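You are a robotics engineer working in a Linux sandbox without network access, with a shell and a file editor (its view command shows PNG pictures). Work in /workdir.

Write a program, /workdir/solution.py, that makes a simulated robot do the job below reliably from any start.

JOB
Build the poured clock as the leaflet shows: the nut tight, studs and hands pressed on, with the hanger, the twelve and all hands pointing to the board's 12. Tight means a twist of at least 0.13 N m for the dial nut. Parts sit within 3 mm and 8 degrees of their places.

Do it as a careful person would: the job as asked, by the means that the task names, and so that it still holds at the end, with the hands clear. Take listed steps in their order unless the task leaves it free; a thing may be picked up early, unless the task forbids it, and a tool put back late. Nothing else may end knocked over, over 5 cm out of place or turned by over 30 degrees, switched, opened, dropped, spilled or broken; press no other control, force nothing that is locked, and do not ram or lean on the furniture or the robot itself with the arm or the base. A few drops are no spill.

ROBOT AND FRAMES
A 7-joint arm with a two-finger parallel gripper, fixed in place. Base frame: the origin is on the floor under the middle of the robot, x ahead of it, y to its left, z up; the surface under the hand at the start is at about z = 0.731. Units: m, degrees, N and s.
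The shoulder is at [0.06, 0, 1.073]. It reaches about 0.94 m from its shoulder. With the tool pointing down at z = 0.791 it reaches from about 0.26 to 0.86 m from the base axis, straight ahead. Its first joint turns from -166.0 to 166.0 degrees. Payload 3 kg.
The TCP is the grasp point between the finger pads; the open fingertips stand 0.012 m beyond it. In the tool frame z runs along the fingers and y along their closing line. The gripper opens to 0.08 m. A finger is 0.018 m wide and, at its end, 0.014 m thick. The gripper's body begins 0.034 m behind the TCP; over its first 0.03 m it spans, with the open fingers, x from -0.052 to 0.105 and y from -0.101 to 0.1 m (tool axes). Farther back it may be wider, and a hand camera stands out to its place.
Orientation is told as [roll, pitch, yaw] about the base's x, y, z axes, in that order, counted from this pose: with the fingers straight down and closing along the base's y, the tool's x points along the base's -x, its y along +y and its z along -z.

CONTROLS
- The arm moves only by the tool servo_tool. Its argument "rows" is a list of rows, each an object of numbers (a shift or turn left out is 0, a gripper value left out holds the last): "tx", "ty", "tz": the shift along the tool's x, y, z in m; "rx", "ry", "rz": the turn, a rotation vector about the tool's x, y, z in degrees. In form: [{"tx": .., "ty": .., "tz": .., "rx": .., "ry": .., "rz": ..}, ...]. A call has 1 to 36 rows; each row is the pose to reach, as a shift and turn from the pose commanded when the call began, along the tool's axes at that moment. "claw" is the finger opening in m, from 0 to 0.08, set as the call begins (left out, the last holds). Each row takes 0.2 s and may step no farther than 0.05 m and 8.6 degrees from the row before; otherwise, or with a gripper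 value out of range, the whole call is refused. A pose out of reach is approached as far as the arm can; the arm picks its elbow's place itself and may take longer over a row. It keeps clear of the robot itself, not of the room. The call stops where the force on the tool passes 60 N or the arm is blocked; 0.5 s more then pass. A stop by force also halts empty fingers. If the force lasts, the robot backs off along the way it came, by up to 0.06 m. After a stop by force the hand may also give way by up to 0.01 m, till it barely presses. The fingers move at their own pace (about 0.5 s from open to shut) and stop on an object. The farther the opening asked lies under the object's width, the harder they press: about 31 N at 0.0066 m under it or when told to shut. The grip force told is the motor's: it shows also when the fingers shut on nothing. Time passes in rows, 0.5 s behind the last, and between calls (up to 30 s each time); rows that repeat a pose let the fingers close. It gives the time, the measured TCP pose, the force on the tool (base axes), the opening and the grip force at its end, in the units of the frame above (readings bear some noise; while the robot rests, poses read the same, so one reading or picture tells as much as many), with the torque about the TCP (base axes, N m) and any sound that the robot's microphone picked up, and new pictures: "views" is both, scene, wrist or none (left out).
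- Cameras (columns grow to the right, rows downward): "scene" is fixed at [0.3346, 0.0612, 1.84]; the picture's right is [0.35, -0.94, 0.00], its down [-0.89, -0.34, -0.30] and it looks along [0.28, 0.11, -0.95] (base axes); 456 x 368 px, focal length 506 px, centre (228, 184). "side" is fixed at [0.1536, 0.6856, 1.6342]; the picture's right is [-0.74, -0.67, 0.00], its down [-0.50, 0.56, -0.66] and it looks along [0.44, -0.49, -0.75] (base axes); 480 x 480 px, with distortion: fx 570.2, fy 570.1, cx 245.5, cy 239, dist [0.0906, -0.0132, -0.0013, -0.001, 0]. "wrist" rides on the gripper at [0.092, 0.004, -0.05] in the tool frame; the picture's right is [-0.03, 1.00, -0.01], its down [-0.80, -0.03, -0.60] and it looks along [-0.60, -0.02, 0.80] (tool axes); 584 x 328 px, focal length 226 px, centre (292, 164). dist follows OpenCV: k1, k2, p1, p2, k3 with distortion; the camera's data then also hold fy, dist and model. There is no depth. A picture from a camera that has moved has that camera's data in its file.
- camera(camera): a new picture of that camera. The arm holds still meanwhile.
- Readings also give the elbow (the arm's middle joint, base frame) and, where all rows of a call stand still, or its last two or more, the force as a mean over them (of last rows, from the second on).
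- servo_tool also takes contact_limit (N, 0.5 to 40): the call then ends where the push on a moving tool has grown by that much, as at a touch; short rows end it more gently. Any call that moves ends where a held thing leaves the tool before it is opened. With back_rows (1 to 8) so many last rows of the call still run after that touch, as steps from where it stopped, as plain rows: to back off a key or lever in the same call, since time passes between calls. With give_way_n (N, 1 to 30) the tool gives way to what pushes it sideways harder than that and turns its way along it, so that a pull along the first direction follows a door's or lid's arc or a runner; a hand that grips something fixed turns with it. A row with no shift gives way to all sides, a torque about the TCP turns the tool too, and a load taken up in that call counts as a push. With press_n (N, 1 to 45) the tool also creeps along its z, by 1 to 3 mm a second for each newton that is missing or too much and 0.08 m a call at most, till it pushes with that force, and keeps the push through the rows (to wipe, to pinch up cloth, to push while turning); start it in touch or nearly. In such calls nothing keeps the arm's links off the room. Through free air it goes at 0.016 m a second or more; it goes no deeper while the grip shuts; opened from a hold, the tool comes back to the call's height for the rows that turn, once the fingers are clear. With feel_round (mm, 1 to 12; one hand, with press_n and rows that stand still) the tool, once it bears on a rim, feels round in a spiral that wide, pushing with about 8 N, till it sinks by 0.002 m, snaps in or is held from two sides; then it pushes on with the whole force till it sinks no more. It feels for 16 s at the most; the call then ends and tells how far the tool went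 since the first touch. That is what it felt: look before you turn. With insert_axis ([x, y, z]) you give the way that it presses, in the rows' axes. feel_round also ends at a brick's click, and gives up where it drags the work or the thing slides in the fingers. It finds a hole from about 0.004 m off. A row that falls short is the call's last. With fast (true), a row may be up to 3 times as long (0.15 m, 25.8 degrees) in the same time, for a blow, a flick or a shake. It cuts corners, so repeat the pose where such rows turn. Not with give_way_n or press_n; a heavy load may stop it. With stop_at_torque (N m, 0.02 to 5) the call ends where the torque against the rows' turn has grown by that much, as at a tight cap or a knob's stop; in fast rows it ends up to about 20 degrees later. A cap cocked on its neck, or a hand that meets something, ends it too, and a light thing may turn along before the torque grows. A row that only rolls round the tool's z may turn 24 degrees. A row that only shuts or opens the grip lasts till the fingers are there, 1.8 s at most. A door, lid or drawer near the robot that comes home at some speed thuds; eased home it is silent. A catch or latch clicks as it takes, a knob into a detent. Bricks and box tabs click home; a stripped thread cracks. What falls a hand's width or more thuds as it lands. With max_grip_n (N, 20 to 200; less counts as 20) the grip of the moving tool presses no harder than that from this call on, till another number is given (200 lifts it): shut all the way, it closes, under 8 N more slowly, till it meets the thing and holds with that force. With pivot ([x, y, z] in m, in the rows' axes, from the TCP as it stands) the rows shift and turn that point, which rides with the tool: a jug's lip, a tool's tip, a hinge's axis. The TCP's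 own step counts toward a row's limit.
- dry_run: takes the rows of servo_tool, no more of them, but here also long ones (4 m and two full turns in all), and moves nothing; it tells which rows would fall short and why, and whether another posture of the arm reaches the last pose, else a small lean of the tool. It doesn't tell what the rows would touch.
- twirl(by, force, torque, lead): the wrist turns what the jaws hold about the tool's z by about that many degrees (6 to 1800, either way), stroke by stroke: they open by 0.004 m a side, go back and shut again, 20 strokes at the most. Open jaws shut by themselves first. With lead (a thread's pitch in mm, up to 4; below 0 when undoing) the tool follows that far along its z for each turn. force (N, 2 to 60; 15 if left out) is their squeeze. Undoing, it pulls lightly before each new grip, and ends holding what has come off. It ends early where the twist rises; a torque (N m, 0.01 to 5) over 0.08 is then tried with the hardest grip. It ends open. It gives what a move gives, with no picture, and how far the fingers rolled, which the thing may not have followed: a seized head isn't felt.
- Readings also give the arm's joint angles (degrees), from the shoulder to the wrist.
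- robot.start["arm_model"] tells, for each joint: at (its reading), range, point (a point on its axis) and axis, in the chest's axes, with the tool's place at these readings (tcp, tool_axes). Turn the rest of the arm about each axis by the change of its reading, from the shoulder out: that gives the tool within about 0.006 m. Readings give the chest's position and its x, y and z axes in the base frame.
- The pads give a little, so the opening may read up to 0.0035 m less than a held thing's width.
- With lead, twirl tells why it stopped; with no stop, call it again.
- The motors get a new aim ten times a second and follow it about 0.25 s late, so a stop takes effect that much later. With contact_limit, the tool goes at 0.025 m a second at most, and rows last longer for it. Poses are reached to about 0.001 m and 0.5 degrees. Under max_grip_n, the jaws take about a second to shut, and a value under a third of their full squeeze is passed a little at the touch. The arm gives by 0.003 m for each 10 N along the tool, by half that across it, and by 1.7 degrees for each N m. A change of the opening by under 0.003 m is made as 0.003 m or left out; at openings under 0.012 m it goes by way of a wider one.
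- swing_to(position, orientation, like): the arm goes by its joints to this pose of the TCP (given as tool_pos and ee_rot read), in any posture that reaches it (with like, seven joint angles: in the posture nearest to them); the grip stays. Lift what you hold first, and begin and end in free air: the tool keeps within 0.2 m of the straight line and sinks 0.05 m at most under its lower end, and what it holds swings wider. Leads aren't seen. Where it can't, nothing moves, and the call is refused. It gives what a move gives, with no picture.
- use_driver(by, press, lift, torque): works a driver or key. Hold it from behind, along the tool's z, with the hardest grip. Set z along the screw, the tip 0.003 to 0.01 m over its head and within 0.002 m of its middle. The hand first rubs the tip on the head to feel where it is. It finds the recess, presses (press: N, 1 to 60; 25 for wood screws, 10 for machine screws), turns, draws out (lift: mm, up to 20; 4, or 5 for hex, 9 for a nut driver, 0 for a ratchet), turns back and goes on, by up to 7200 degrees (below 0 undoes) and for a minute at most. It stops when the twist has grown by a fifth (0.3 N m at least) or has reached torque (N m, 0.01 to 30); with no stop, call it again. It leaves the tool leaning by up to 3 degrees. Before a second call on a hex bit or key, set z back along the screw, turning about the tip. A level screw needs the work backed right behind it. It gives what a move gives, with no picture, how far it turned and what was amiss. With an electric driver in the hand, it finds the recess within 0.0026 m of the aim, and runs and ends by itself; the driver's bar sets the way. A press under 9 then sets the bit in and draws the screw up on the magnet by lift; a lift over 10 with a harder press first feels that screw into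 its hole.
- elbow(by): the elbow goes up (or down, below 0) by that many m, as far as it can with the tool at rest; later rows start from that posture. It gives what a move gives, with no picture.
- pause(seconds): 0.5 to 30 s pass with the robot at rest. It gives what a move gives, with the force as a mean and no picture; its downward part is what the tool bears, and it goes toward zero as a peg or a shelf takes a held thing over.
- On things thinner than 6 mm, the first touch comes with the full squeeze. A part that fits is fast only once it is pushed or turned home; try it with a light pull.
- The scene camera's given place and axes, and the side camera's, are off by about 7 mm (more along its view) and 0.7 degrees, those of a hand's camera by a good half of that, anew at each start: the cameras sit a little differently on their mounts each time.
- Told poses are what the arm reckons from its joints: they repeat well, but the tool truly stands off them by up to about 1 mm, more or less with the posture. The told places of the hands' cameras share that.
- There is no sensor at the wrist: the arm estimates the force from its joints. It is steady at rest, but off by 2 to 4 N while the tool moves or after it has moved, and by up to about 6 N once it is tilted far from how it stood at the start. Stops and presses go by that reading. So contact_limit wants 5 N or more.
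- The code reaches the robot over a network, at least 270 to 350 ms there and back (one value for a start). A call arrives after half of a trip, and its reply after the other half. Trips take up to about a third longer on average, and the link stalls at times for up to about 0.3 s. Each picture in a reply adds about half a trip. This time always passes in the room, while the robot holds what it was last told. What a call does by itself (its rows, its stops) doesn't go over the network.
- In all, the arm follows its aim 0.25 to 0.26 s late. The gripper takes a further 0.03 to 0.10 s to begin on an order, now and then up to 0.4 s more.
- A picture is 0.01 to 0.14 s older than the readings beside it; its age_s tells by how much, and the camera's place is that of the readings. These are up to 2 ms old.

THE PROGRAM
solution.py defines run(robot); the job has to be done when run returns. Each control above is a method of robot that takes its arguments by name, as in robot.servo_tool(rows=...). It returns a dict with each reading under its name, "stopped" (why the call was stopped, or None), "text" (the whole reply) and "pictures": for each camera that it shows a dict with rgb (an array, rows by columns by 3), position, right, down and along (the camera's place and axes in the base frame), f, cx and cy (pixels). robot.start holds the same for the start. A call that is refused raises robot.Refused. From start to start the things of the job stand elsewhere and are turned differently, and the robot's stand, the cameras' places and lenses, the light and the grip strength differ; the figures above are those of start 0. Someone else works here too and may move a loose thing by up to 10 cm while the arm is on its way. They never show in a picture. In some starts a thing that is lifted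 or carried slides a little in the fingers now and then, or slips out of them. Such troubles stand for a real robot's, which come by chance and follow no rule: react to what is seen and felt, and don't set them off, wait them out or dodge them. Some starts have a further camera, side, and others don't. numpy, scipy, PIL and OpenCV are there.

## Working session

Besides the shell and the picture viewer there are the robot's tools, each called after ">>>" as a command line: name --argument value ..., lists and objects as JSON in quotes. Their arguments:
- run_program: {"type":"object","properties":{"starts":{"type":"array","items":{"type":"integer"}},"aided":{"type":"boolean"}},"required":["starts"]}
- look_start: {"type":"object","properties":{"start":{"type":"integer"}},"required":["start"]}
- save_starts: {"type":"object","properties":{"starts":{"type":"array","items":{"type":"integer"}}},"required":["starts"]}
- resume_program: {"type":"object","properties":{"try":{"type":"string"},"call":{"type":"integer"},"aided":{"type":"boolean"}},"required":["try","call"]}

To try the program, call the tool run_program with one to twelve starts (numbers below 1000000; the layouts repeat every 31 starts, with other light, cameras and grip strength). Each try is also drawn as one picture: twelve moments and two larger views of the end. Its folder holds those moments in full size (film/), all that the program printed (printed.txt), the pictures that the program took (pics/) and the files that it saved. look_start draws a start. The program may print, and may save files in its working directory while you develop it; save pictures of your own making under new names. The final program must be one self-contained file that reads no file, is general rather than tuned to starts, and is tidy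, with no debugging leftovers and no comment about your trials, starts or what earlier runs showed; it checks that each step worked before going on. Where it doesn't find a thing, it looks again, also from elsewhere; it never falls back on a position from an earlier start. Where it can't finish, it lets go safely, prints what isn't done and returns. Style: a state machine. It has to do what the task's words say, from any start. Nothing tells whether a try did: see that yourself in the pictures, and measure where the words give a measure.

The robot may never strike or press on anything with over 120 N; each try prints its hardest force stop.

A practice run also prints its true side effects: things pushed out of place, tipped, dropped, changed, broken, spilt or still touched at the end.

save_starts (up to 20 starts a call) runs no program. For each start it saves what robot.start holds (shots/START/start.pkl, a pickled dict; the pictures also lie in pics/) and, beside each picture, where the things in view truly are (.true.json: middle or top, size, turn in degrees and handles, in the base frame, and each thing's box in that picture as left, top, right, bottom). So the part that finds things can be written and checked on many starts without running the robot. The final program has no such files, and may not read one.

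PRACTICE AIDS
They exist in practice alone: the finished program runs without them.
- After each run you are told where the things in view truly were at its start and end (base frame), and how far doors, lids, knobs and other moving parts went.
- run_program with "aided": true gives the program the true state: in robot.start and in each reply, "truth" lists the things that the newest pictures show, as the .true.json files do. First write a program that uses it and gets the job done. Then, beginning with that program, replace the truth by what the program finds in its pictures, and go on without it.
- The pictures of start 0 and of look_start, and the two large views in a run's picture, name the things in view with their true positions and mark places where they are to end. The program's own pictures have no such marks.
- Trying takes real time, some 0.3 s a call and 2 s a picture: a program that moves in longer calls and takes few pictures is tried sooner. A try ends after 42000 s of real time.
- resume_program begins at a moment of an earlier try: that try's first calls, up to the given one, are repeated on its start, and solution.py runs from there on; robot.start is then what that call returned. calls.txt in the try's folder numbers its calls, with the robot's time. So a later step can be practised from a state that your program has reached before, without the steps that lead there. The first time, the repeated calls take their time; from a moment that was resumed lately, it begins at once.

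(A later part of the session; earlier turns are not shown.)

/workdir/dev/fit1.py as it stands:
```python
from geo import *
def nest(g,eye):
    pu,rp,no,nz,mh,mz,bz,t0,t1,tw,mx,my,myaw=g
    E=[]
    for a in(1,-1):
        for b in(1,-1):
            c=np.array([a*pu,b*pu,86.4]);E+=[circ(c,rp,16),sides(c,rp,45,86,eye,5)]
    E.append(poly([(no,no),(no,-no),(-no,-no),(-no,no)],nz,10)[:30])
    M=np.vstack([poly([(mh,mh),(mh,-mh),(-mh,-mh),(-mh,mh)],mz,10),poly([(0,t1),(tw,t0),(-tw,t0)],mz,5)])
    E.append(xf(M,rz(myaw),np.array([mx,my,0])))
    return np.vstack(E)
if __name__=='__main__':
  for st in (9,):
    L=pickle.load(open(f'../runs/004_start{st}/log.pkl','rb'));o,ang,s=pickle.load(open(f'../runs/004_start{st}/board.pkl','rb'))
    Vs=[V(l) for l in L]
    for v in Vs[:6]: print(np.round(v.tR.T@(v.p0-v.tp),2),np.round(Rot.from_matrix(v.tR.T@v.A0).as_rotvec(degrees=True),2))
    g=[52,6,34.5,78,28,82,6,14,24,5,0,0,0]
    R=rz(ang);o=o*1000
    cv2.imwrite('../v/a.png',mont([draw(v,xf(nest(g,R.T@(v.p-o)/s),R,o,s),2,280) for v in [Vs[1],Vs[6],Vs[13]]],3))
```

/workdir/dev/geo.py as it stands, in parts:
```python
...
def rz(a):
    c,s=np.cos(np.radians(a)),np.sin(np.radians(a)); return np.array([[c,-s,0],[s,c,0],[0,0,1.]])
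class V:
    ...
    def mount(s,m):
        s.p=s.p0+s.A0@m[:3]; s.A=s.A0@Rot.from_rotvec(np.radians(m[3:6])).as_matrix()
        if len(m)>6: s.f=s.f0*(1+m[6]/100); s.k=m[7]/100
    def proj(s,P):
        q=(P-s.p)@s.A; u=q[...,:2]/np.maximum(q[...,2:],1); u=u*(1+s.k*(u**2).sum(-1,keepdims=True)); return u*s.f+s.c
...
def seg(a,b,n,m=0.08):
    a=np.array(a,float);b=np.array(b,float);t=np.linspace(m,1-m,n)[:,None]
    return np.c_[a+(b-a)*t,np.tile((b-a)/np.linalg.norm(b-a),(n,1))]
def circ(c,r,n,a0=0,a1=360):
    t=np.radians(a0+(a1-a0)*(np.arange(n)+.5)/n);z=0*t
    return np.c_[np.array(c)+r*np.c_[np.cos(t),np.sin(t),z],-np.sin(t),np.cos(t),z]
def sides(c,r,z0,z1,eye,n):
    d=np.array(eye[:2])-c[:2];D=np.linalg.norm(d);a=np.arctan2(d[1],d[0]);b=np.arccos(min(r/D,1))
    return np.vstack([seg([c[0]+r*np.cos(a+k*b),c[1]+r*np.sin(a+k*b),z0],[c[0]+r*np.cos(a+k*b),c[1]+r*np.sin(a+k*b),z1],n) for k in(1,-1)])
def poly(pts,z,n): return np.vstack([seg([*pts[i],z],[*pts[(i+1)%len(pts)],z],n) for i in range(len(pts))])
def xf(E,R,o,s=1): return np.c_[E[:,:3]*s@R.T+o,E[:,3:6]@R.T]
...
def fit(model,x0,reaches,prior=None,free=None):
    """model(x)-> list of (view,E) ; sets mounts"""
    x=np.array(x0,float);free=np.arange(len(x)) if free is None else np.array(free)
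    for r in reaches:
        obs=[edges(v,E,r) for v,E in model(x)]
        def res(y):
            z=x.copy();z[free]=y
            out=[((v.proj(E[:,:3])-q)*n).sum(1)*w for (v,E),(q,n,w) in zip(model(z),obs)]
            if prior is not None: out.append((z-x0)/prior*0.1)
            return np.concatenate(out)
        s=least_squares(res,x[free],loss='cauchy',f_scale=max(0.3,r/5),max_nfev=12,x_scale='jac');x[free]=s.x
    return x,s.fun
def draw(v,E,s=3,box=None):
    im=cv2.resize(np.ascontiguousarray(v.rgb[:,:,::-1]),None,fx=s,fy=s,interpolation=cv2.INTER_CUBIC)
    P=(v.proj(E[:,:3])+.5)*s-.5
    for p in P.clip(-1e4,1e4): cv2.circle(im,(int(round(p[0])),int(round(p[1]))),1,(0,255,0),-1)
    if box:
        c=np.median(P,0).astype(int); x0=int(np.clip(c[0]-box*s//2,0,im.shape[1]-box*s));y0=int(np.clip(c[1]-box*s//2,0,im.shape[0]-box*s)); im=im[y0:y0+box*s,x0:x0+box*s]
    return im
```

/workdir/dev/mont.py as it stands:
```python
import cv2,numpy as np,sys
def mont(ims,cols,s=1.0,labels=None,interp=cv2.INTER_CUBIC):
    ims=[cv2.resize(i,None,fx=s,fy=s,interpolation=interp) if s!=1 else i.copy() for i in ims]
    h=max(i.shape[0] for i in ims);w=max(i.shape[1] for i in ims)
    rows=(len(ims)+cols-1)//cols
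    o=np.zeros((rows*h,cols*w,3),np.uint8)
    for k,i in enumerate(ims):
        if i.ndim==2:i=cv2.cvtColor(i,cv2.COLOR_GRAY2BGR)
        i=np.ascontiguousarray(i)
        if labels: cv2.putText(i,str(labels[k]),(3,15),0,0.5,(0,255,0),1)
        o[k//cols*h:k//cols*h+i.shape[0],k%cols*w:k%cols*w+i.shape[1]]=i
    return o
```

View /workdir/v/a.png

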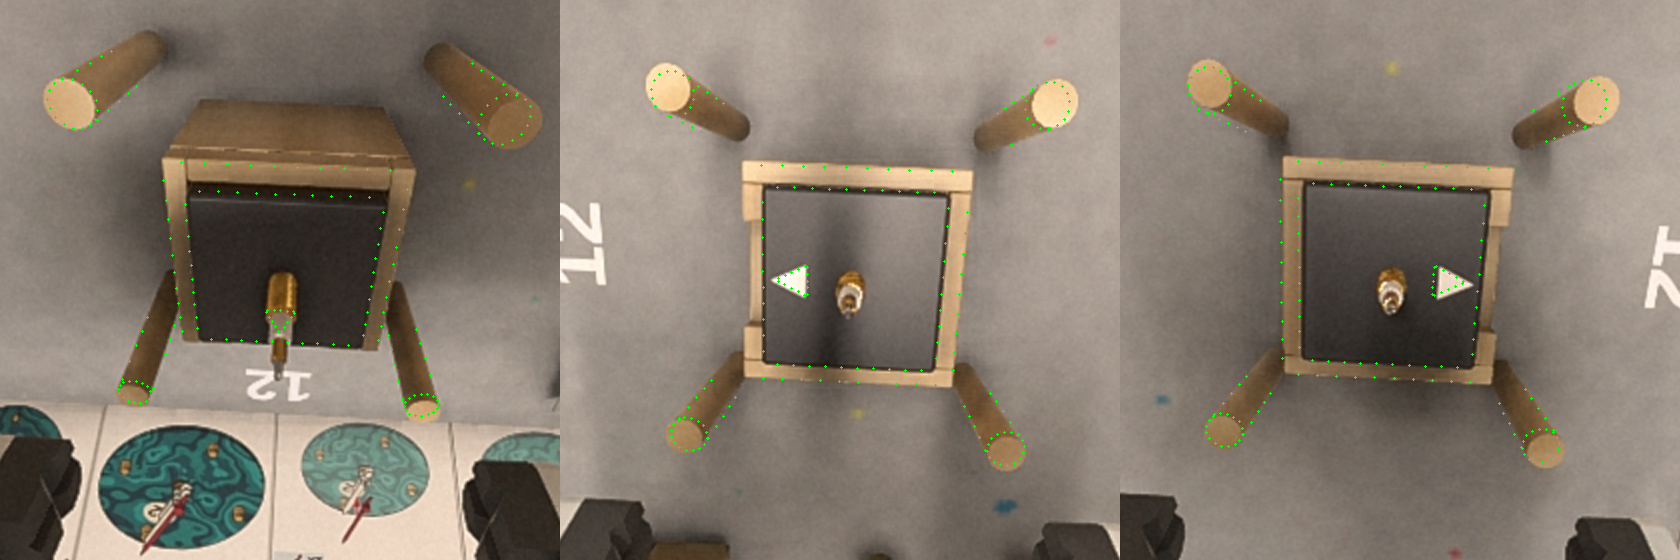

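```bash
cd /workdir/dev; cat > fit2.py <<'E'
from fit1 import *
np.set_printoptions(suppress=True,precision=2,linewidth=200)
out={}
for st in (5,18,9,3):
    L=pickle.load(open(f'../runs/004_start{st}/log.pkl','rb'));o,ang,s=pickle.load(open(f'../runs/004_start{st}/board.pkl','rb'))
    Vs=[V(l) for l in L][1:15]
    g=[52,6,34.5,78,28,82,6,13,25,5,0,0,0]
    x0=np.r_[np.zeros(8),o*1000,ang,g]
    def model(x):
        R=rz(x[11]);o=x[8:11];out=[]
        for v in Vs:
            v.mount(x[:8]);out.append((v,xf(nest(x[12:],R.T@(v.p-o)/s),R,o,s)))
        return out
    x,r=fit(model,x0,[6,4,3],free=[0,1,2,3,4,5,8,9,10,11])
    fr=[i for i in range(len(x)) if i not in(6,7,18)]
    x,r=fit(model,x,[3,2,2],free=fr)
    print(st,'s',round(s,4),'mount',x[:8],'board',x[8:12]-x0[8:12],'g',x[12:],'med',np.median(np.abs(r[r!=0])).round(3))
    out[st]=(x,s)
    x2,r=fit(model,x,[2,2],free=fr+[6,7])
    print('   f,k free mount',x2[:8],'board',x2[8:12]-x0[8:12],'med',np.median(np.abs(r[r!=0])).round(3))
    # per view translation residual
    model(x);res=[]
    for v in Vs:
        def m1(y):
            R=rz(x[11]);o=x[8:11]+y
            return [(v,xf(nest(x[12:],R.T@(v.p-o)/s),R,o,s))]
        y,r=fit(m1,np.zeros(3),[2,2]);res.append(np.r_[y,np.median(np.abs(r[r!=0]))])
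    print(np.array(res).T)
pickle.dump(out,open('cal4.pkl','wb'))
E
time python3 fit2.py
```

```text
5 s 0.9975 mount [ 4.15 -3.23  2.83  0.02 -0.11  0.26  0.    0.  ] board [ 0.45 -0.36 -0.91 -0.42] g [52.08  5.89 34.98 74.7  27.42 82.28  6.   14.04 25.2   5.18 -0.02 -0.01  0.01] med 0.202
   f,k free mount [ 4.15 -3.21  2.88  0.02 -0.11  0.26 -0.09  0.  ] board [ 0.45 -0.36 -0.89 -0.42] med 0.2
[[ 0.05  0.03 -0.07 -0.23  0.1  -0.1  -0.11  0.17 -0.02 -0.04 -0.1   0.03  0.2  -0.11]
 [ 0.07  0.    0.1  -0.19  0.11  0.03 -0.07  0.17  0.1  -0.05 -0.1   0.04  0.   -0.22]
 [ 0.14 -0.1  -0.26  0.09  0.04  0.01  0.01 -0.2   0.07  0.14 -0.21  0.04 -0.11  0.09]
 [ 0.15  0.14  0.13  0.19  0.19  0.14  0.23  0.16  0.18  0.11  0.22  0.15  0.14  0.13]]
18 s 0.924 mount [ 2.92 -6.47  4.37 -0.2  -0.14  0.59  0.    0.  ] board [ 0.24  0.35 -1.73 -0.25] g [51.82  5.86 34.85 74.67 27.23 82.42  6.   14.04 24.84  5.15  0.   -0.03 -0.09] med 0.245
   f,k free mount [ 2.93 -6.48  4.33 -0.2  -0.14  0.59  0.13 -0.06] board [ 0.24  0.35 -1.75 -0.25] med 0.245
[[-0.09 -0.05 -0.09  0.06  0.02  0.26  0.26  0.21 -0.11 -0.14  0.08  0.07 -0.04 -0.29]
 [ 0.15 -0.14 -0.27  0.21  0.04 -0.07  0.2  -0.22  0.07  0.07 -0.08 -0.06 -0.15  0.05]
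 [ 0.05 -0.12 -0.04  0.16 -0.02  0.01  0.15  0.1   0.1   0.07 -0.02 -0.09 -0.14  0.13]
 [ 0.12  0.15  0.14  0.21  0.2   0.15  0.21  0.16  0.23  0.13  0.18  0.14  0.14  0.13]]
9 s 0.9603 mount [-0.43 -2.07  3.64 -0.62  0.01 -0.05  0.    0.  ] board [ 0.59  0.04  0.12 -0.48] g [51.89  5.88 34.9  74.83 27.29 82.38  6.   13.97 25.21  5.21 -0.01 -0.1  -0.01] med 0.234
   f,k free mount [-0.43 -2.09  3.37 -0.63  0.02 -0.05  0.12  0.23] board [ 0.59  0.04  0.11 -0.47] med 0.23
[[ 0.03  0.11 -0.01 -0.01 -0.14  0.   -0.21  0.19  0.02 -0.26  0.1  -0.27  0.05  0.2 ]
 [ 0.   -0.03  0.03  0.02 -0.05 -0.05 -0.03  0.18  0.02 -0.1  -0.1   0.12  0.12  0.12]
 [ 0.08  0.01  0.26 -0.1  -0.18 -0.16 -0.13 -0.08 -0.02  0.17  0.33 -0.05  0.03  0.14]
 [ 0.17  0.16  0.17  0.21  0.17  0.17  0.21  0.22  0.15  0.12  0.24  0.15  0.16  0.13]]
3 s 0.9576 mount [ 1.33 -7.56  6.89 -0.11 -0.11 -0.3   0.    0.  ] board [ 0.15 -0.44 -5.1  -0.36] g [51.91  5.86 34.91 78.99 28.97 80.34  6.   14.62 34.74  3.42 -0.15 -0.03 -0.08] med 0.327
   f,k free mount [ 1.32 -7.69  6.87 -0.14 -0.1  -0.29  0.08 -0.08] board [ 0.13 -0.43 -3.79 -0.37] med 0.342
[[-0.18  0.1  -0.13  0.18  0.07 -0.26 -0.09 -0.11 -0.22  0.08 -0.25  0.06 -0.07  0.01]
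 [ 0.26  0.02  0.16 -0.07  0.11 -0.38  0.18  0.16  0.2  -0.03 -0.13  0.04  0.03 -0.01]
 [ 0.02 -0.04  3.92 -0.41 -0.07 -0.1  -0.71 -0.15  0.16 -0.15  0.16 -0.14  3.71  0.12]
 [ 0.18  0.28  0.17  0.24  0.22  0.32  0.38  0.18  0.33  0.18  0.28  0.22  0.32  0.15]]
real	0m52.199s
user	1m10.766s
sys	0m0.429s
```

```bash
cd /workdir/dev; cat > fit3.py <<'E'
from fit1 import *
np.set_printoptions(suppress=True,precision=2,linewidth=200)
C=pickle.load(open('cal4.pkl','rb'))
def fingers(g,op):
    xf,zt,zp,yb,yb2,yo,yo2,yi=g;E=[]
    for k in(1,-1):
        P=lambda y,z:[xf,k*(y+op/2),z]
        E+=[seg(P(1.5,zt),P(yb,zt),8),seg(P(yb,zt),P(yb2,zp),12),seg(P(yo,zt),P(yo2,zp),12),seg(P(yb,zt),P(yo,zt),3,.25),seg(P(1.5,zp),P(yb,zp),5)]
    return np.vstack(E)
if __name__=='__main__':
  ims=[]
  for st in (5,18,9):
    L=pickle.load(open(f'../runs/004_start{st}/log.pkl','rb'));x,s=C[st]
    A=[V(l) for l in L]
    t=np.mean([v.tR.T@(v.p0-v.tp) for v in A],0);R=Rot.from_matrix([v.tR.T@v.A0 for v in A]).mean().as_matrix()
    Vs=A[17:21]
    for v in Vs: v.p0=t;v.A0=R;v.mount(x[:8])
    print(st,'told',t,'true cam',Vs[0].p,Rot.from_matrix(Vs[0].A).as_rotvec(degrees=True),Vs[0].f)
    g=[8.75,9.5,-9,8.5,8.5,13.5,13.5,0]
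    g,r=fit(lambda g:[(v,fingers(g,v.open)) for v in Vs],g,[6,4,3,2,2],free=range(7))
    print(g,np.median(np.abs(r[r!=0])))
    ims+=[draw(v,fingers(g,v.open),4,140) for v in Vs[2:3]]
  cv2.imwrite('../v/a.png',mont(ims,3))
E
time python3 fit3.py
```

```text
5 told [ 83.76   3.33 -46.13] true cam [ 85.01   7.28 -41.83] [-25.38 -27.58  84.61] 195.2
[10.92  8.69 -8.63  8.36  8.24 13.05 13.3   0.  ] 0.3238114398867086
18 told [ 84.76  -4.7  -48.09] true cam [ 87.04  -1.34 -40.81] [-33.24 -28.17  87.99] 233.9
[ 8.49 10.06 -8.71  9.46  9.55 14.37 14.56  0.  ] 0.1645844849121269
9 told [ 89.18   1.85 -46.81] true cam [ 88.92   1.27 -42.65] [-24.94 -27.54  85.12] 232.9
[11.01  8.44 -8.89  8.12  8.22 12.97 13.1   0.  ] 0.3320054539228219
real	0m2.236s
user	0m2.043s
sys	0m0.247s
```

View /workdir/v/a.png

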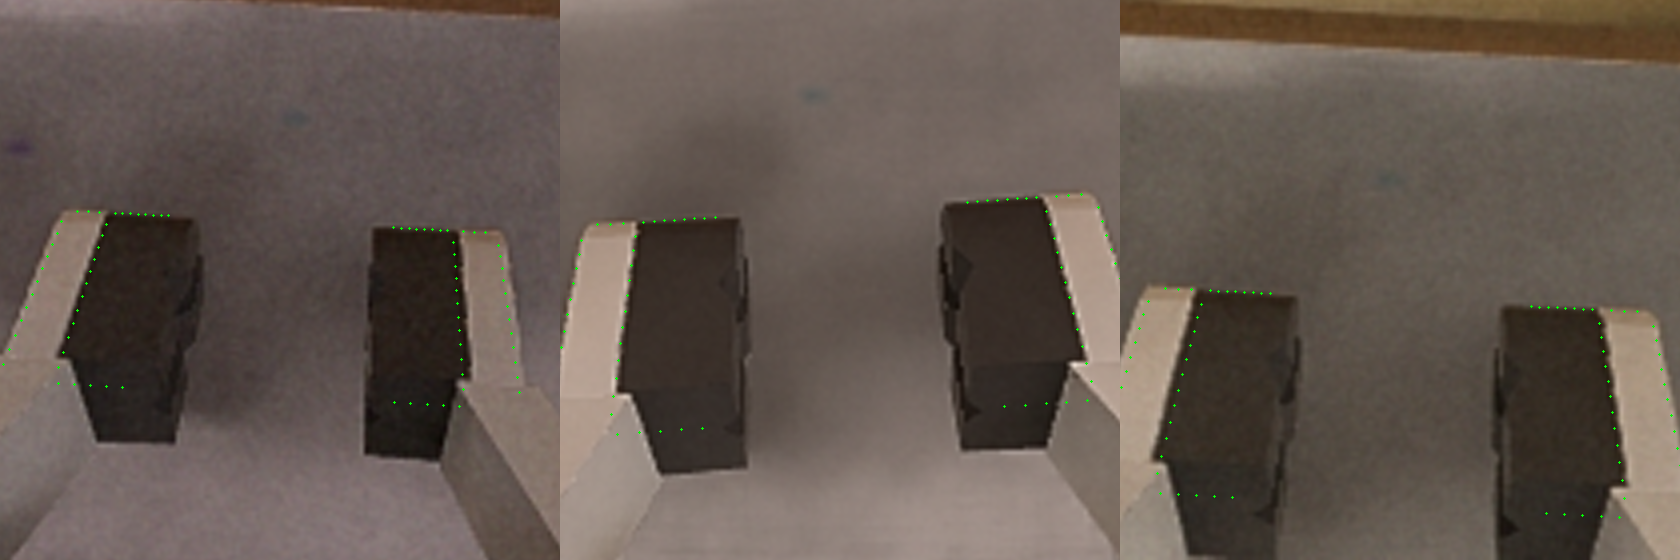

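```bash
cd /workdir/dev; sed -i 's/g=\[8.75,9.5,-9,8.5,8.5,13.5,13.5,0\]/g=[8.6,10,-5,9.5,9.5,14.4,14.5,-8.6,0]/; s/free=range(7)/free=range(9)/; s/\[6,4,3,2,2\]/[3,2,2]/; s/xf,zt,zp,yb,yb2,yo,yo2,yi=g/xf,zt,zp,yb,yb2,yo,yo2,xb,y0=g/; s/\[xf,k\*(y+op\/2),z\]/[xf,y0+k*(y+op\/2),z]/; s/seg(P(1.5,zp),P(yb,zp),5)\]/seg(P(1.5,zp),P(yb,zp),5),seg([xb,k*(1.5+op\/2),zp],[xb,k*(yb+op\/2),zp],8)]/' fit3.py; python3 fit3.py
```

```text
5 told [ 83.76   3.33 -46.13] true cam [ 85.01   7.28 -41.83] [-25.38 -27.58  84.61] 195.2
[ 9.15  9.89 -5.6   9.28  9.41 14.21 14.31 -7.95 -0.03] 0.11217986662203822
18 told [ 84.76  -4.7  -48.09] true cam [ 87.04  -1.34 -40.81] [-33.24 -28.17  87.99] 233.9
[ 8.47 10.08 -5.45  9.47  9.55 14.41 14.51 -8.91  0.03] 0.1314892149865635
9 told [ 89.18   1.85 -46.81] true cam [ 88.92   1.27 -42.65] [-24.94 -27.54  85.12] 232.9
[ 8.6 10.  -5.   9.5  9.5 14.4 14.5 -8.6  0. ] 0.5483491346676719
```

```bash
cd /workdir/dev; python3 - <<'E'
import re
s=open('geo.py').read()
s=s.replace("""        s=least_squares(res,x[free],loss='cauchy',f_scale=max(0.3,r/5),max_nfev=12,x_scale='jac');x[free]=s.x
    return x,s.fun""","""        y=x[free];r0=res(y);J=np.array([(res(y+d*1e-3)-r0)/1e-3 for d in np.eye(len(y))]).T;dy=0*y;c=max(0.3,r/5)
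        for it in range(12):
            e=r0+J@dy;w=1/(1+(e/(c*max(1,3-it)))**2)
            if prior is not None: w[-len(x):]=1
            dy=-np.linalg.solve(J.T@(J*w[:,None])+1e-4*np.eye(len(y)),J.T@(w*r0))
        x[free]=y+dy
    return x,res(x[free])""")
open('geo.py','w').write(s)
E
export OMP_NUM_THREADS=1; python3 fit3.py
```

```text
5 told [ 83.76   3.33 -46.13] true cam [ 85.01   7.28 -41.83] [-25.38 -27.58  84.61] 195.2
[ 9.15  9.89 -5.6   9.28  9.41 14.21 14.31 -7.94 -0.03] 0.11320695606742104
18 told [ 84.76  -4.7  -48.09] true cam [ 87.04  -1.34 -40.81] [-33.24 -28.17  87.99] 233.9
[ 8.47 10.08 -5.45  9.47  9.55 14.41 14.51 -8.91  0.03] 0.1303982211961532
9 told [ 89.18   1.85 -46.81] true cam [ 88.92   1.27 -42.65] [-24.94 -27.54  85.12] 232.9
[ 8.74  9.93 -5.54  9.28  9.4  14.25 14.37 -8.21 -0.28] 0.12561854862625005
```

```bash
cd /workdir/dev; cat > ortho.py <<'E'
from geo import *
def ortho(v,o,ex,ey,w,h,k=10,grid=5,x0=0,y0=0):
    xs=(np.arange(int(w*k))+.5)/k-w/2+x0;ys=y0+h/2-(np.arange(int(h*k))+.5)/k
    P=o+xs[None,:,None]*ex+ys[:,None,None]*ey;g=v.proj(P).astype(np.float32)
    im=cv2.remap(np.ascontiguousarray(v.rgb[:,:,::-1]),g[...,0],g[...,1],cv2.INTER_CUBIC)
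    for x in np.arange(np.ceil(xs[0]/grid)*grid,xs[-1],grid):
        i=int((x-xs[0])*k);cv2.putText(im,f'{x:g}',(i-8,12),0,.38,(0,255,0))
        for y in np.arange(np.ceil(ys[-1]/grid)*grid,ys[0],grid):
            j=int((ys[0]-y)*k);cv2.drawMarker(im,(i,j),(0,255,0),0,4);cv2.putText(im,f'{y:g}',(0,j+4),0,.38,(0,255,0))
    return im
E
cat > fit4.py <<'E'
from ortho import *
C=pickle.load(open('cal4.pkl','rb'));ims=[]
for st in (9,18,5):
    L=pickle.load(open(f'../runs/004_start{st}/log.pkl','rb'));x,s=C[st]
    v=V(L[15]);v.mount(x[:8]);R=rz(x[11])*s
    ims.append(ortho(v,x[8:11],R[:,0],R[:,2],20,44,20,2,0,101))
cv2.imwrite('../v/a.png',mont(ims,3))
np.set_printoptions(suppress=True,precision=2,linewidth=200)
L=pickle.load(open(f'../runs/003_start5/log.pkl','rb'));x,s=C[5];R=rz(x[11]);o=x[8:11]
Vs=[V(l) for l in L if 'wrist' in l['pictures']]+[V(l) for l in pickle.load(open(f'../runs/004_start5/log.pkl','rb'))]
for v in Vs:v.mount(x[:8])
ims=[]
for i,u,vv,z in [(6,-160,85,44.3),(7,-160,-20,34.6),(8,-220,-20,34),(9,-160,-95,34.6),(10,-280,-105,36.5),(11,-280,40,36.5),(12,-350,-30,39),(13,226,-136,39)]:
    ims.append(ortho(Vs[i],o+[0,0,z*s],R[:,0]*s,R[:,1]*s,34,104,7,5,u,vv))
cv2.imwrite('../v/b.png',mont(ims,8))
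E
python3 fit4.py
```

```text
(no output)
```

View /workdir/v/a.png

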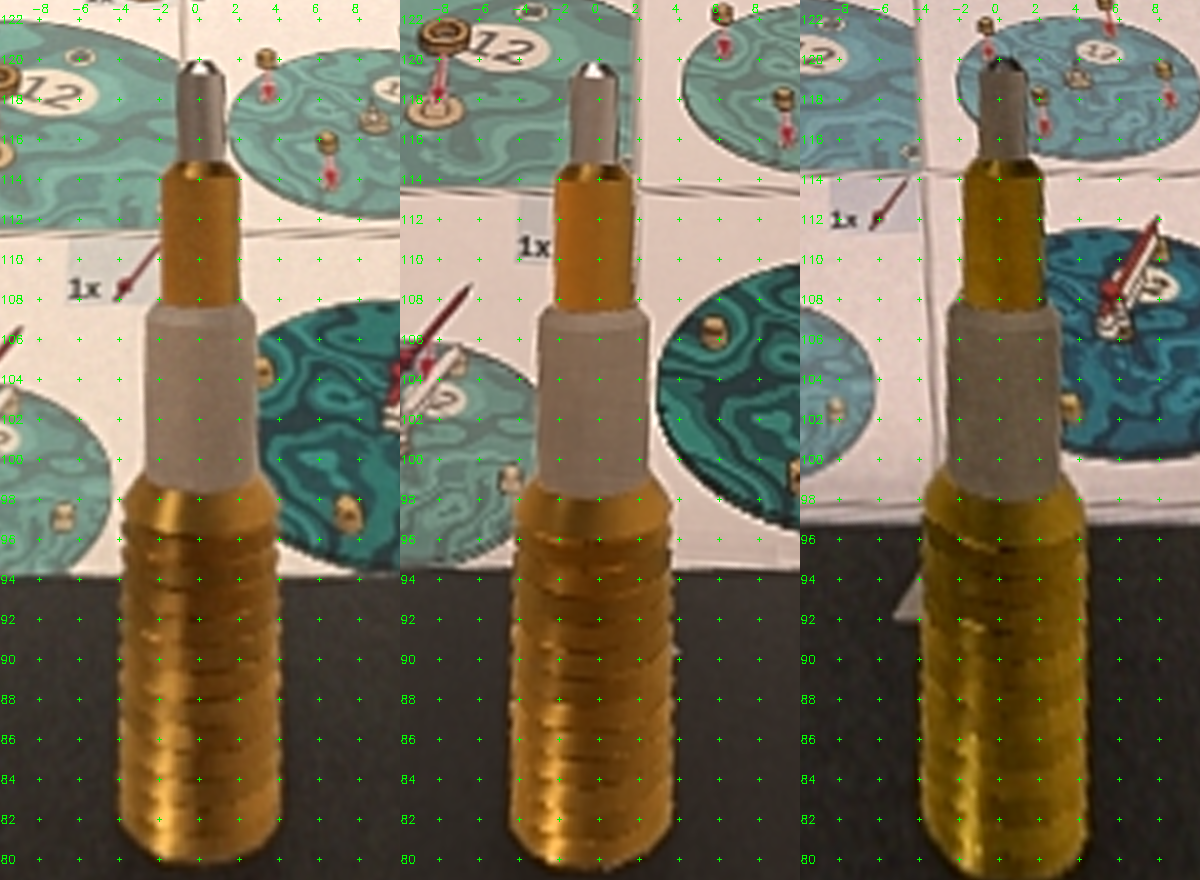

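View /workdir/v/b.png

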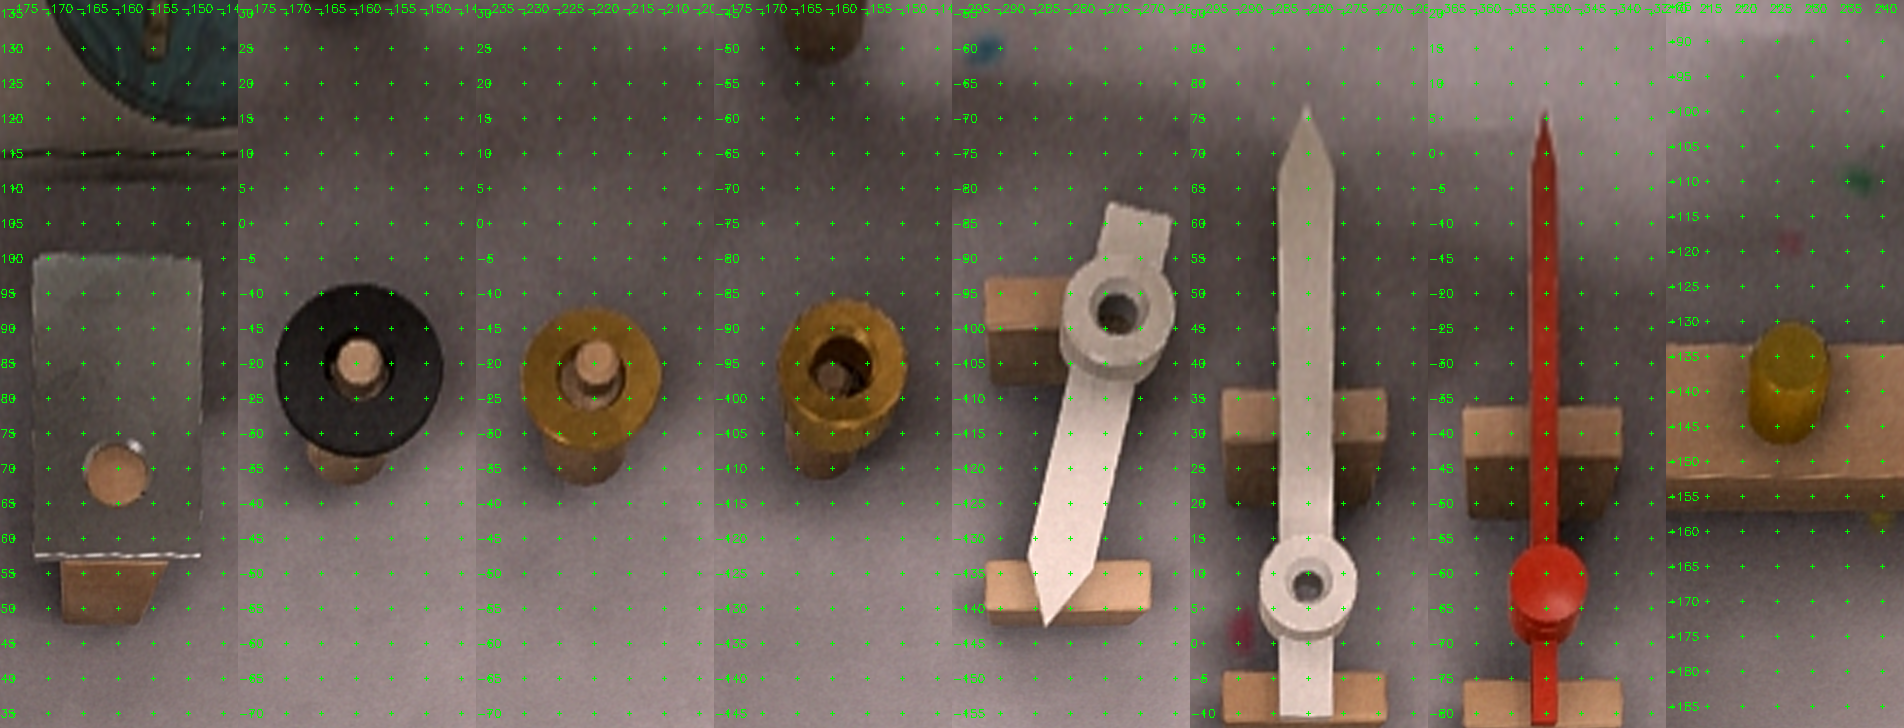

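```bash
cd /workdir/dev; export OMP_NUM_THREADS=1; cat > fit5.py <<'E'
from ortho import *
np.set_printoptions(suppress=True,precision=2,linewidth=200)
C=pickle.load(open('cal4.pkl','rb'));ims=[]
for st in (5,18,9):
    x,s=C[st];R=rz(x[11]);o=x[8:11]
    Vs=[V(l) for l in pickle.load(open(f'../runs/004_start{st}/log.pkl','rb'))]
    if st==5: W=[V(l) for l in pickle.load(open(f'../runs/003_start5/log.pkl','rb')) if 'wrist' in l['pictures']]
    else: W=[]
    for v in Vs+W:v.mount(x[:8])
    def F(name,fn,g,views,reach=[5,3,2,2],**k):
        g,r=fit(lambda g:[(v,xf(fn(g,R.T@(v.p-o)/s),R,o,s)) for v in views],g,reach,**k);print(st,name,g,np.median(np.abs(r[r!=0])).round(2));return g
    F('board',lambda g,e:poly([(g[0],g[2]),(g[1],g[2]),(g[1],g[3]),(g[0],g[3])],g[4],80),[-430,430,-190,150,6],Vs[:15]+W[:1])
    # print height of 12
    best=[]
    for z in np.arange(3,14,.25):
        I=[]
        for v in [Vs[i] for i in(2,3,4,5,6,12,13)]:
            g=v.proj(np.stack(np.meshgrid(np.arange(-25,25,.5),np.arange(105,145,.5),[z]),-1)[:,:,0]*s@R.T+o).astype(np.float32)
            i=cv2.remap(v.img.mean(2),g[...,0],g[...,1],1);I.append((i-i.mean())/i.std())
        best.append((np.mean(I,0).std(),z))
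    print('board z',max(best))
    if st==5:
        def face(g,e):
            u,v,yaw,z,r,rh,ro,rc,lv,lr,ri,rci=g
            E=[circ([0,0,z],r,60),circ([0,0,z],rc,12),circ([0,0,z],rci,12),circ([0,lv,z],lr,24)]
            for a in range(4):E+=[circ(rz(90*a)@[0,rh,z],ro,12),circ(rz(90*a)@[0,rh,z],ri,12)]
            return xf(np.vstack(E),rz(yaw),[u,v,0])
        ims.append(ortho(W[15],o+[0,0,77.5*s],R[:,0]*s,R[:,1]*s,200,200,4,20,270,30))
        ims.append(ortho(W[13],o+[0,0,29*s],R[:,0]*s,R[:,1]*s,200,200,4,20,250,-136))
        g=F('face',face,[268,36,8,77.5,90,72,6.5,7.5,42,17,3.5,4.5],[W[0],W[15],Vs[0],Vs[3],W[2]],[4,3,2,1.5])
        F('strip',lambda g,e:poly([(g[0],g[2]),(g[1],g[2]),(g[1],g[3]),(g[0],g[3])],g[4],20),[160,340,-147,-125,29],[W[0],W[13],W[14],Vs[0],Vs[3]])
        F('studs',lambda g,e:np.vstack([np.vstack([circ([g[0]+k*g[1],g[2],g[3]],g[4],16),sides(np.array([g[0]+k*g[1],g[2]]),g[5],30,37,e,5)]) for k in range(4)]),[179.5,47,-136,39,4.7,6],[W[13],W[14]],[3,2,1.5])
        F('stand',lambda g,e:np.vstack([sides(g[:2],g[2],8,40,e,10),circ([g[0],g[1],g[3]],g[2],20,200,340)]),[272,30,35,6.5],[W[13],W[14]],[8,6,4,2])
        F('hanger',lambda g,e:np.vstack([poly([(g[0]-g[1],g[2]),(g[0]+g[1],g[2]),(g[0]+g[1],g[3]),(g[0]-g[1],g[3])],g[4],14),circ([g[0],g[5],g[4]],4.5,12)]),[-160,12,58,101,44,70],[W[6],Vs[21],W[2],Vs[2],Vs[3]],[3,2,1.5])
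        F('rubber',lambda g,e:circ(g[:3],g[3],30),[-160,-20,34.6,12],[W[7],W[8],Vs[2],W[9]],[3,2,1.5])
        F('brass',lambda g,e:circ(g[:3],g[3],30),[-220,-21,34,10],[W[7],W[8],W[11]],[3,2,1.5])
        F('nut',lambda g,e:circ(g[:3],g[3],30),[-158,-94,34.6,9],[W[9],W[10],Vs[3]],[3,2,1.5])
        F('hour',lambda g,e:circ(g[:3],g[3],30),[-273,-97,36.5,8],[W[9],W[10],W[12]],[3,2,1.5])
        F('min',lambda g,e:circ(g[:3],g[3],30),[-280,9,36.5,7],[W[7],W[8],W[11]],[3,2,1.5])
        def leaf(g,e):
            u0,u1,v0,z0,a=g;d=np.array([0,np.cos(np.radians(a)),np.sin(np.radians(a))])
            return np.vstack([seg([u0,v0,z0],np.array([u0,v0,z0])+d*200,30),seg([u1,v0,z0],np.array([u1,v0,z0])+d*200,30),seg([u0,v0,z0],[u1,v0,z0],30)])
        ims.append(draw(Vs[6],xf(leaf([-205,205,165,3,58],0),R,o,s),1))
        ims[-1]=np.vstack([ims[-1],draw(W[0],xf(leaf([-205,205,165,3,58],0),R,o,s),1)])
cv2.imwrite('../v/a.png',mont(ims,3)[:,:2200])
E
python3 fit5.py
```

```text
5 board [-393.77  413.   -189.24  149.18   16.92] 0.27
board z (np.float32(0.93947905), np.float64(13.75))
5 face [268.    35.73   8.06  77.92  89.5   70.95   6.1    4.86  46.21  16.4    3.01   4.86] 0.32
5 strip [ 159.9   340.   -145.84 -123.65   28.04] 0.25
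5 studs [ 179.84   47.21 -134.53   38.67    4.79    5.94] 0.16
5 stand [270.39  31.82  36.2   15.97] 0.16
5 hanger [-160.23   12.24   57.76  100.41   43.6    69.5 ] 0.24
5 rubber [-159.69  -20.56   34.04   12.4 ] 0.34
5 brass [-220.6   -21.69   33.76    9.86] 0.31
5 nut [-158.62  -95.24   34.78    9.04] 0.24
5 hour [-273.28  -97.14   36.44    8.04] 0.27
5 min [-280.03    8.76   36.5     6.96] 0.23
18 board [-395.78  410.93 -189.81  149.48   15.83] 0.32
board z (np.float32(0.9101193), np.float64(13.75))
9 board [-411.85  428.39 -197.74  151.61    8.84] 0.5
board z (np.float32(0.93739724), np.float64(13.75))
```

View /workdir/v/a.png

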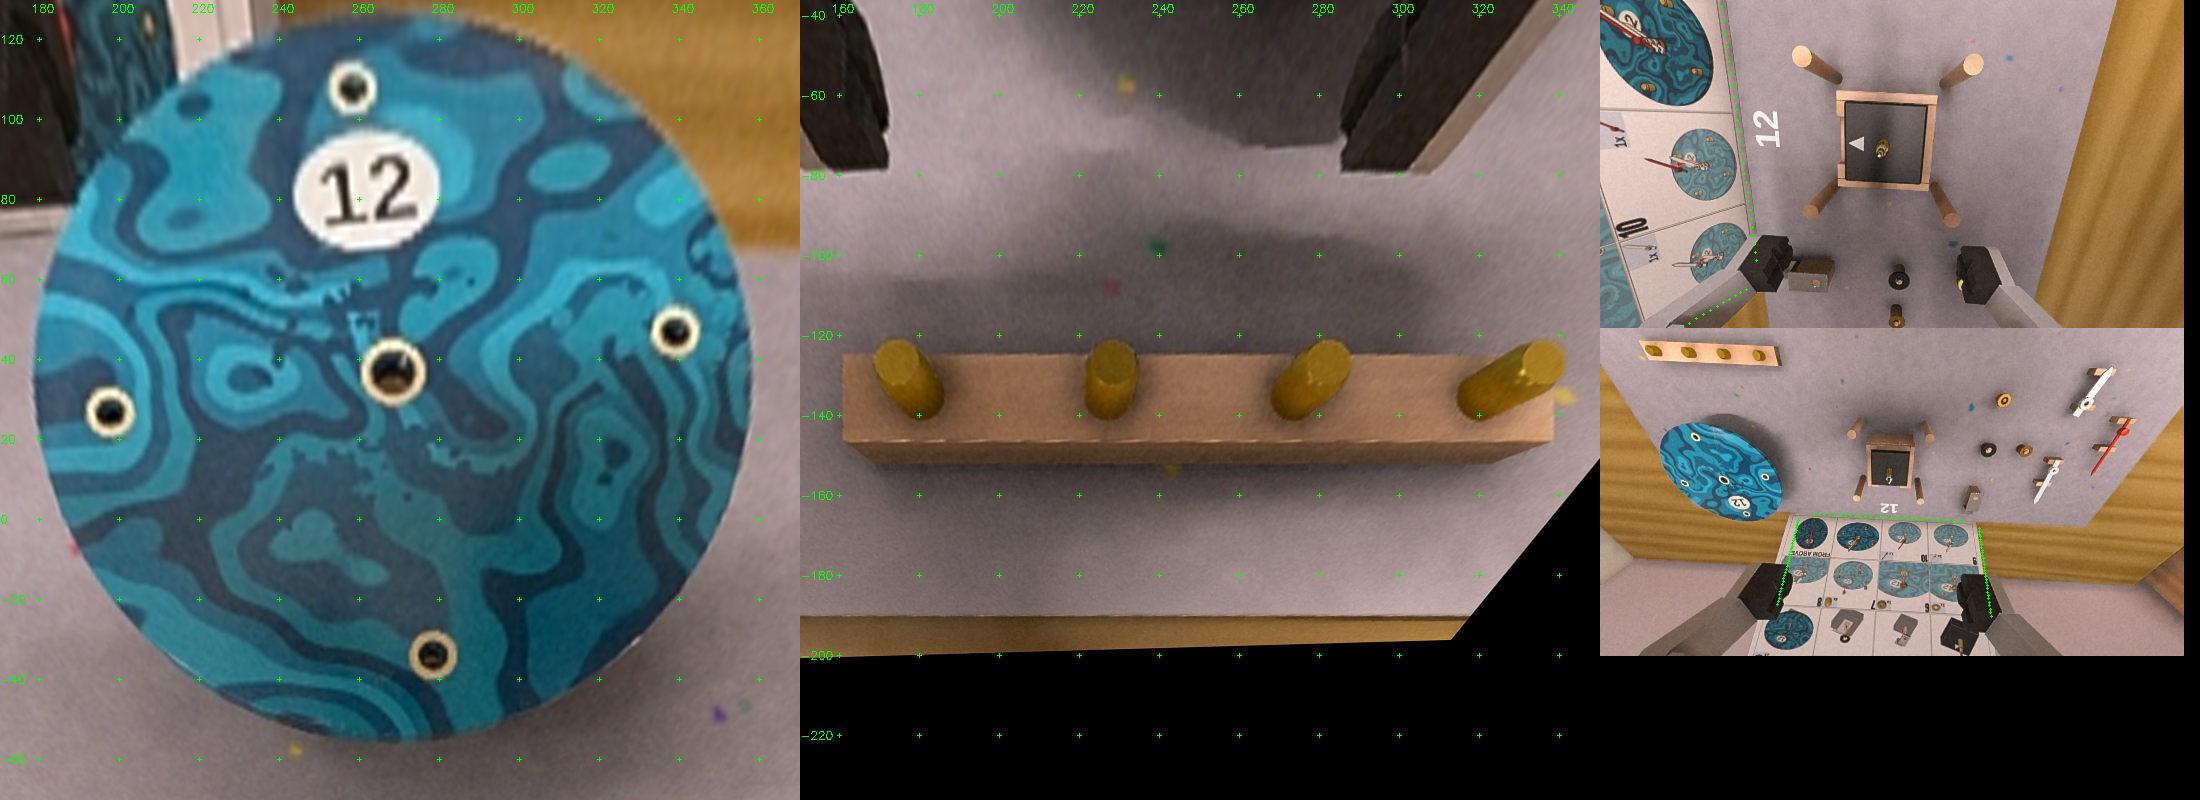

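>>> save_starts --starts '[31,32,33,34,35,36,37,38,39,40,41,42,43,44,45,54,57,62,68,93]'

```text
shots/31: start.pkl, pics/000_scene.true.json, pics/000_wrist.true.json, pics/000_side.true.json
shots/32: start.pkl, pics/000_scene.true.json, pics/000_wrist.true.json, pics/000_side.true.json
shots/33: start.pkl, pics/000_scene.true.json, pics/000_wrist.true.json, pics/000_side.true.json
shots/34: start.pkl, pics/000_scene.true.json, pics/000_wrist.true.json, pics/000_side.true.json
shots/35: start.pkl, pics/000_scene.true.json, pics/000_wrist.true.json, pics/000_side.true.json
shots/36: start.pkl, pics/000_scene.true.json, pics/000_wrist.true.json, pics/000_side.true.json
shots/37: start.pkl, pics/000_scene.true.json, pics/000_wrist.true.json, pics/000_side.true.json
shots/38: start.pkl, pics/000_scene.true.json, pics/000_wrist.true.json, pics/000_side.true.json
shots/39: start.pkl, pics/000_scene.true.json, pics/000_wrist.true.json, pics/000_side.true.json
shots/40: start.pkl, pics/000_scene.true.json, pics/000_wrist.true.json, pics/000_side.true.json
shots/41: start.pkl, pics/000_scene.true.json, pics/000_wrist.true.json, pics/000_side.true.json
shots/42: start.pkl, pics/000_scene.true.json, pics/000_wrist.true.json, pics/000_side.true.json
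shots/43: start.pkl, pics/000_scene.true.json, pics/000_wrist.true.json, pics/000_side.true.json
shots/44: start.pkl, pics/000_scene.true.json, pics/000_wrist.true.json, pics/000_side.true.json
shots/45: start.pkl, pics/000_scene.true.json, pics/000_wrist.true.json, pics/000_side.true.json
shots/54: start.pkl, pics/000_scene.true.json, pics/000_wrist.true.json, pics/000_side.true.json
shots/57: start.pkl, pics/000_scene.true.json, pics/000_wrist.true.json, pics/000_side.true.json
shots/62: start.pkl, pics/000_scene.true.json, pics/000_wrist.true.json, pics/000_side.true.json
shots/68: start.pkl, pics/000_scene.true.json, pics/000_wrist.true.json, pics/000_side.true.json
shots/93: start.pkl, pics/000_scene.true.json, pics/000_wrist.true.json, pics/000_side.true.json
```

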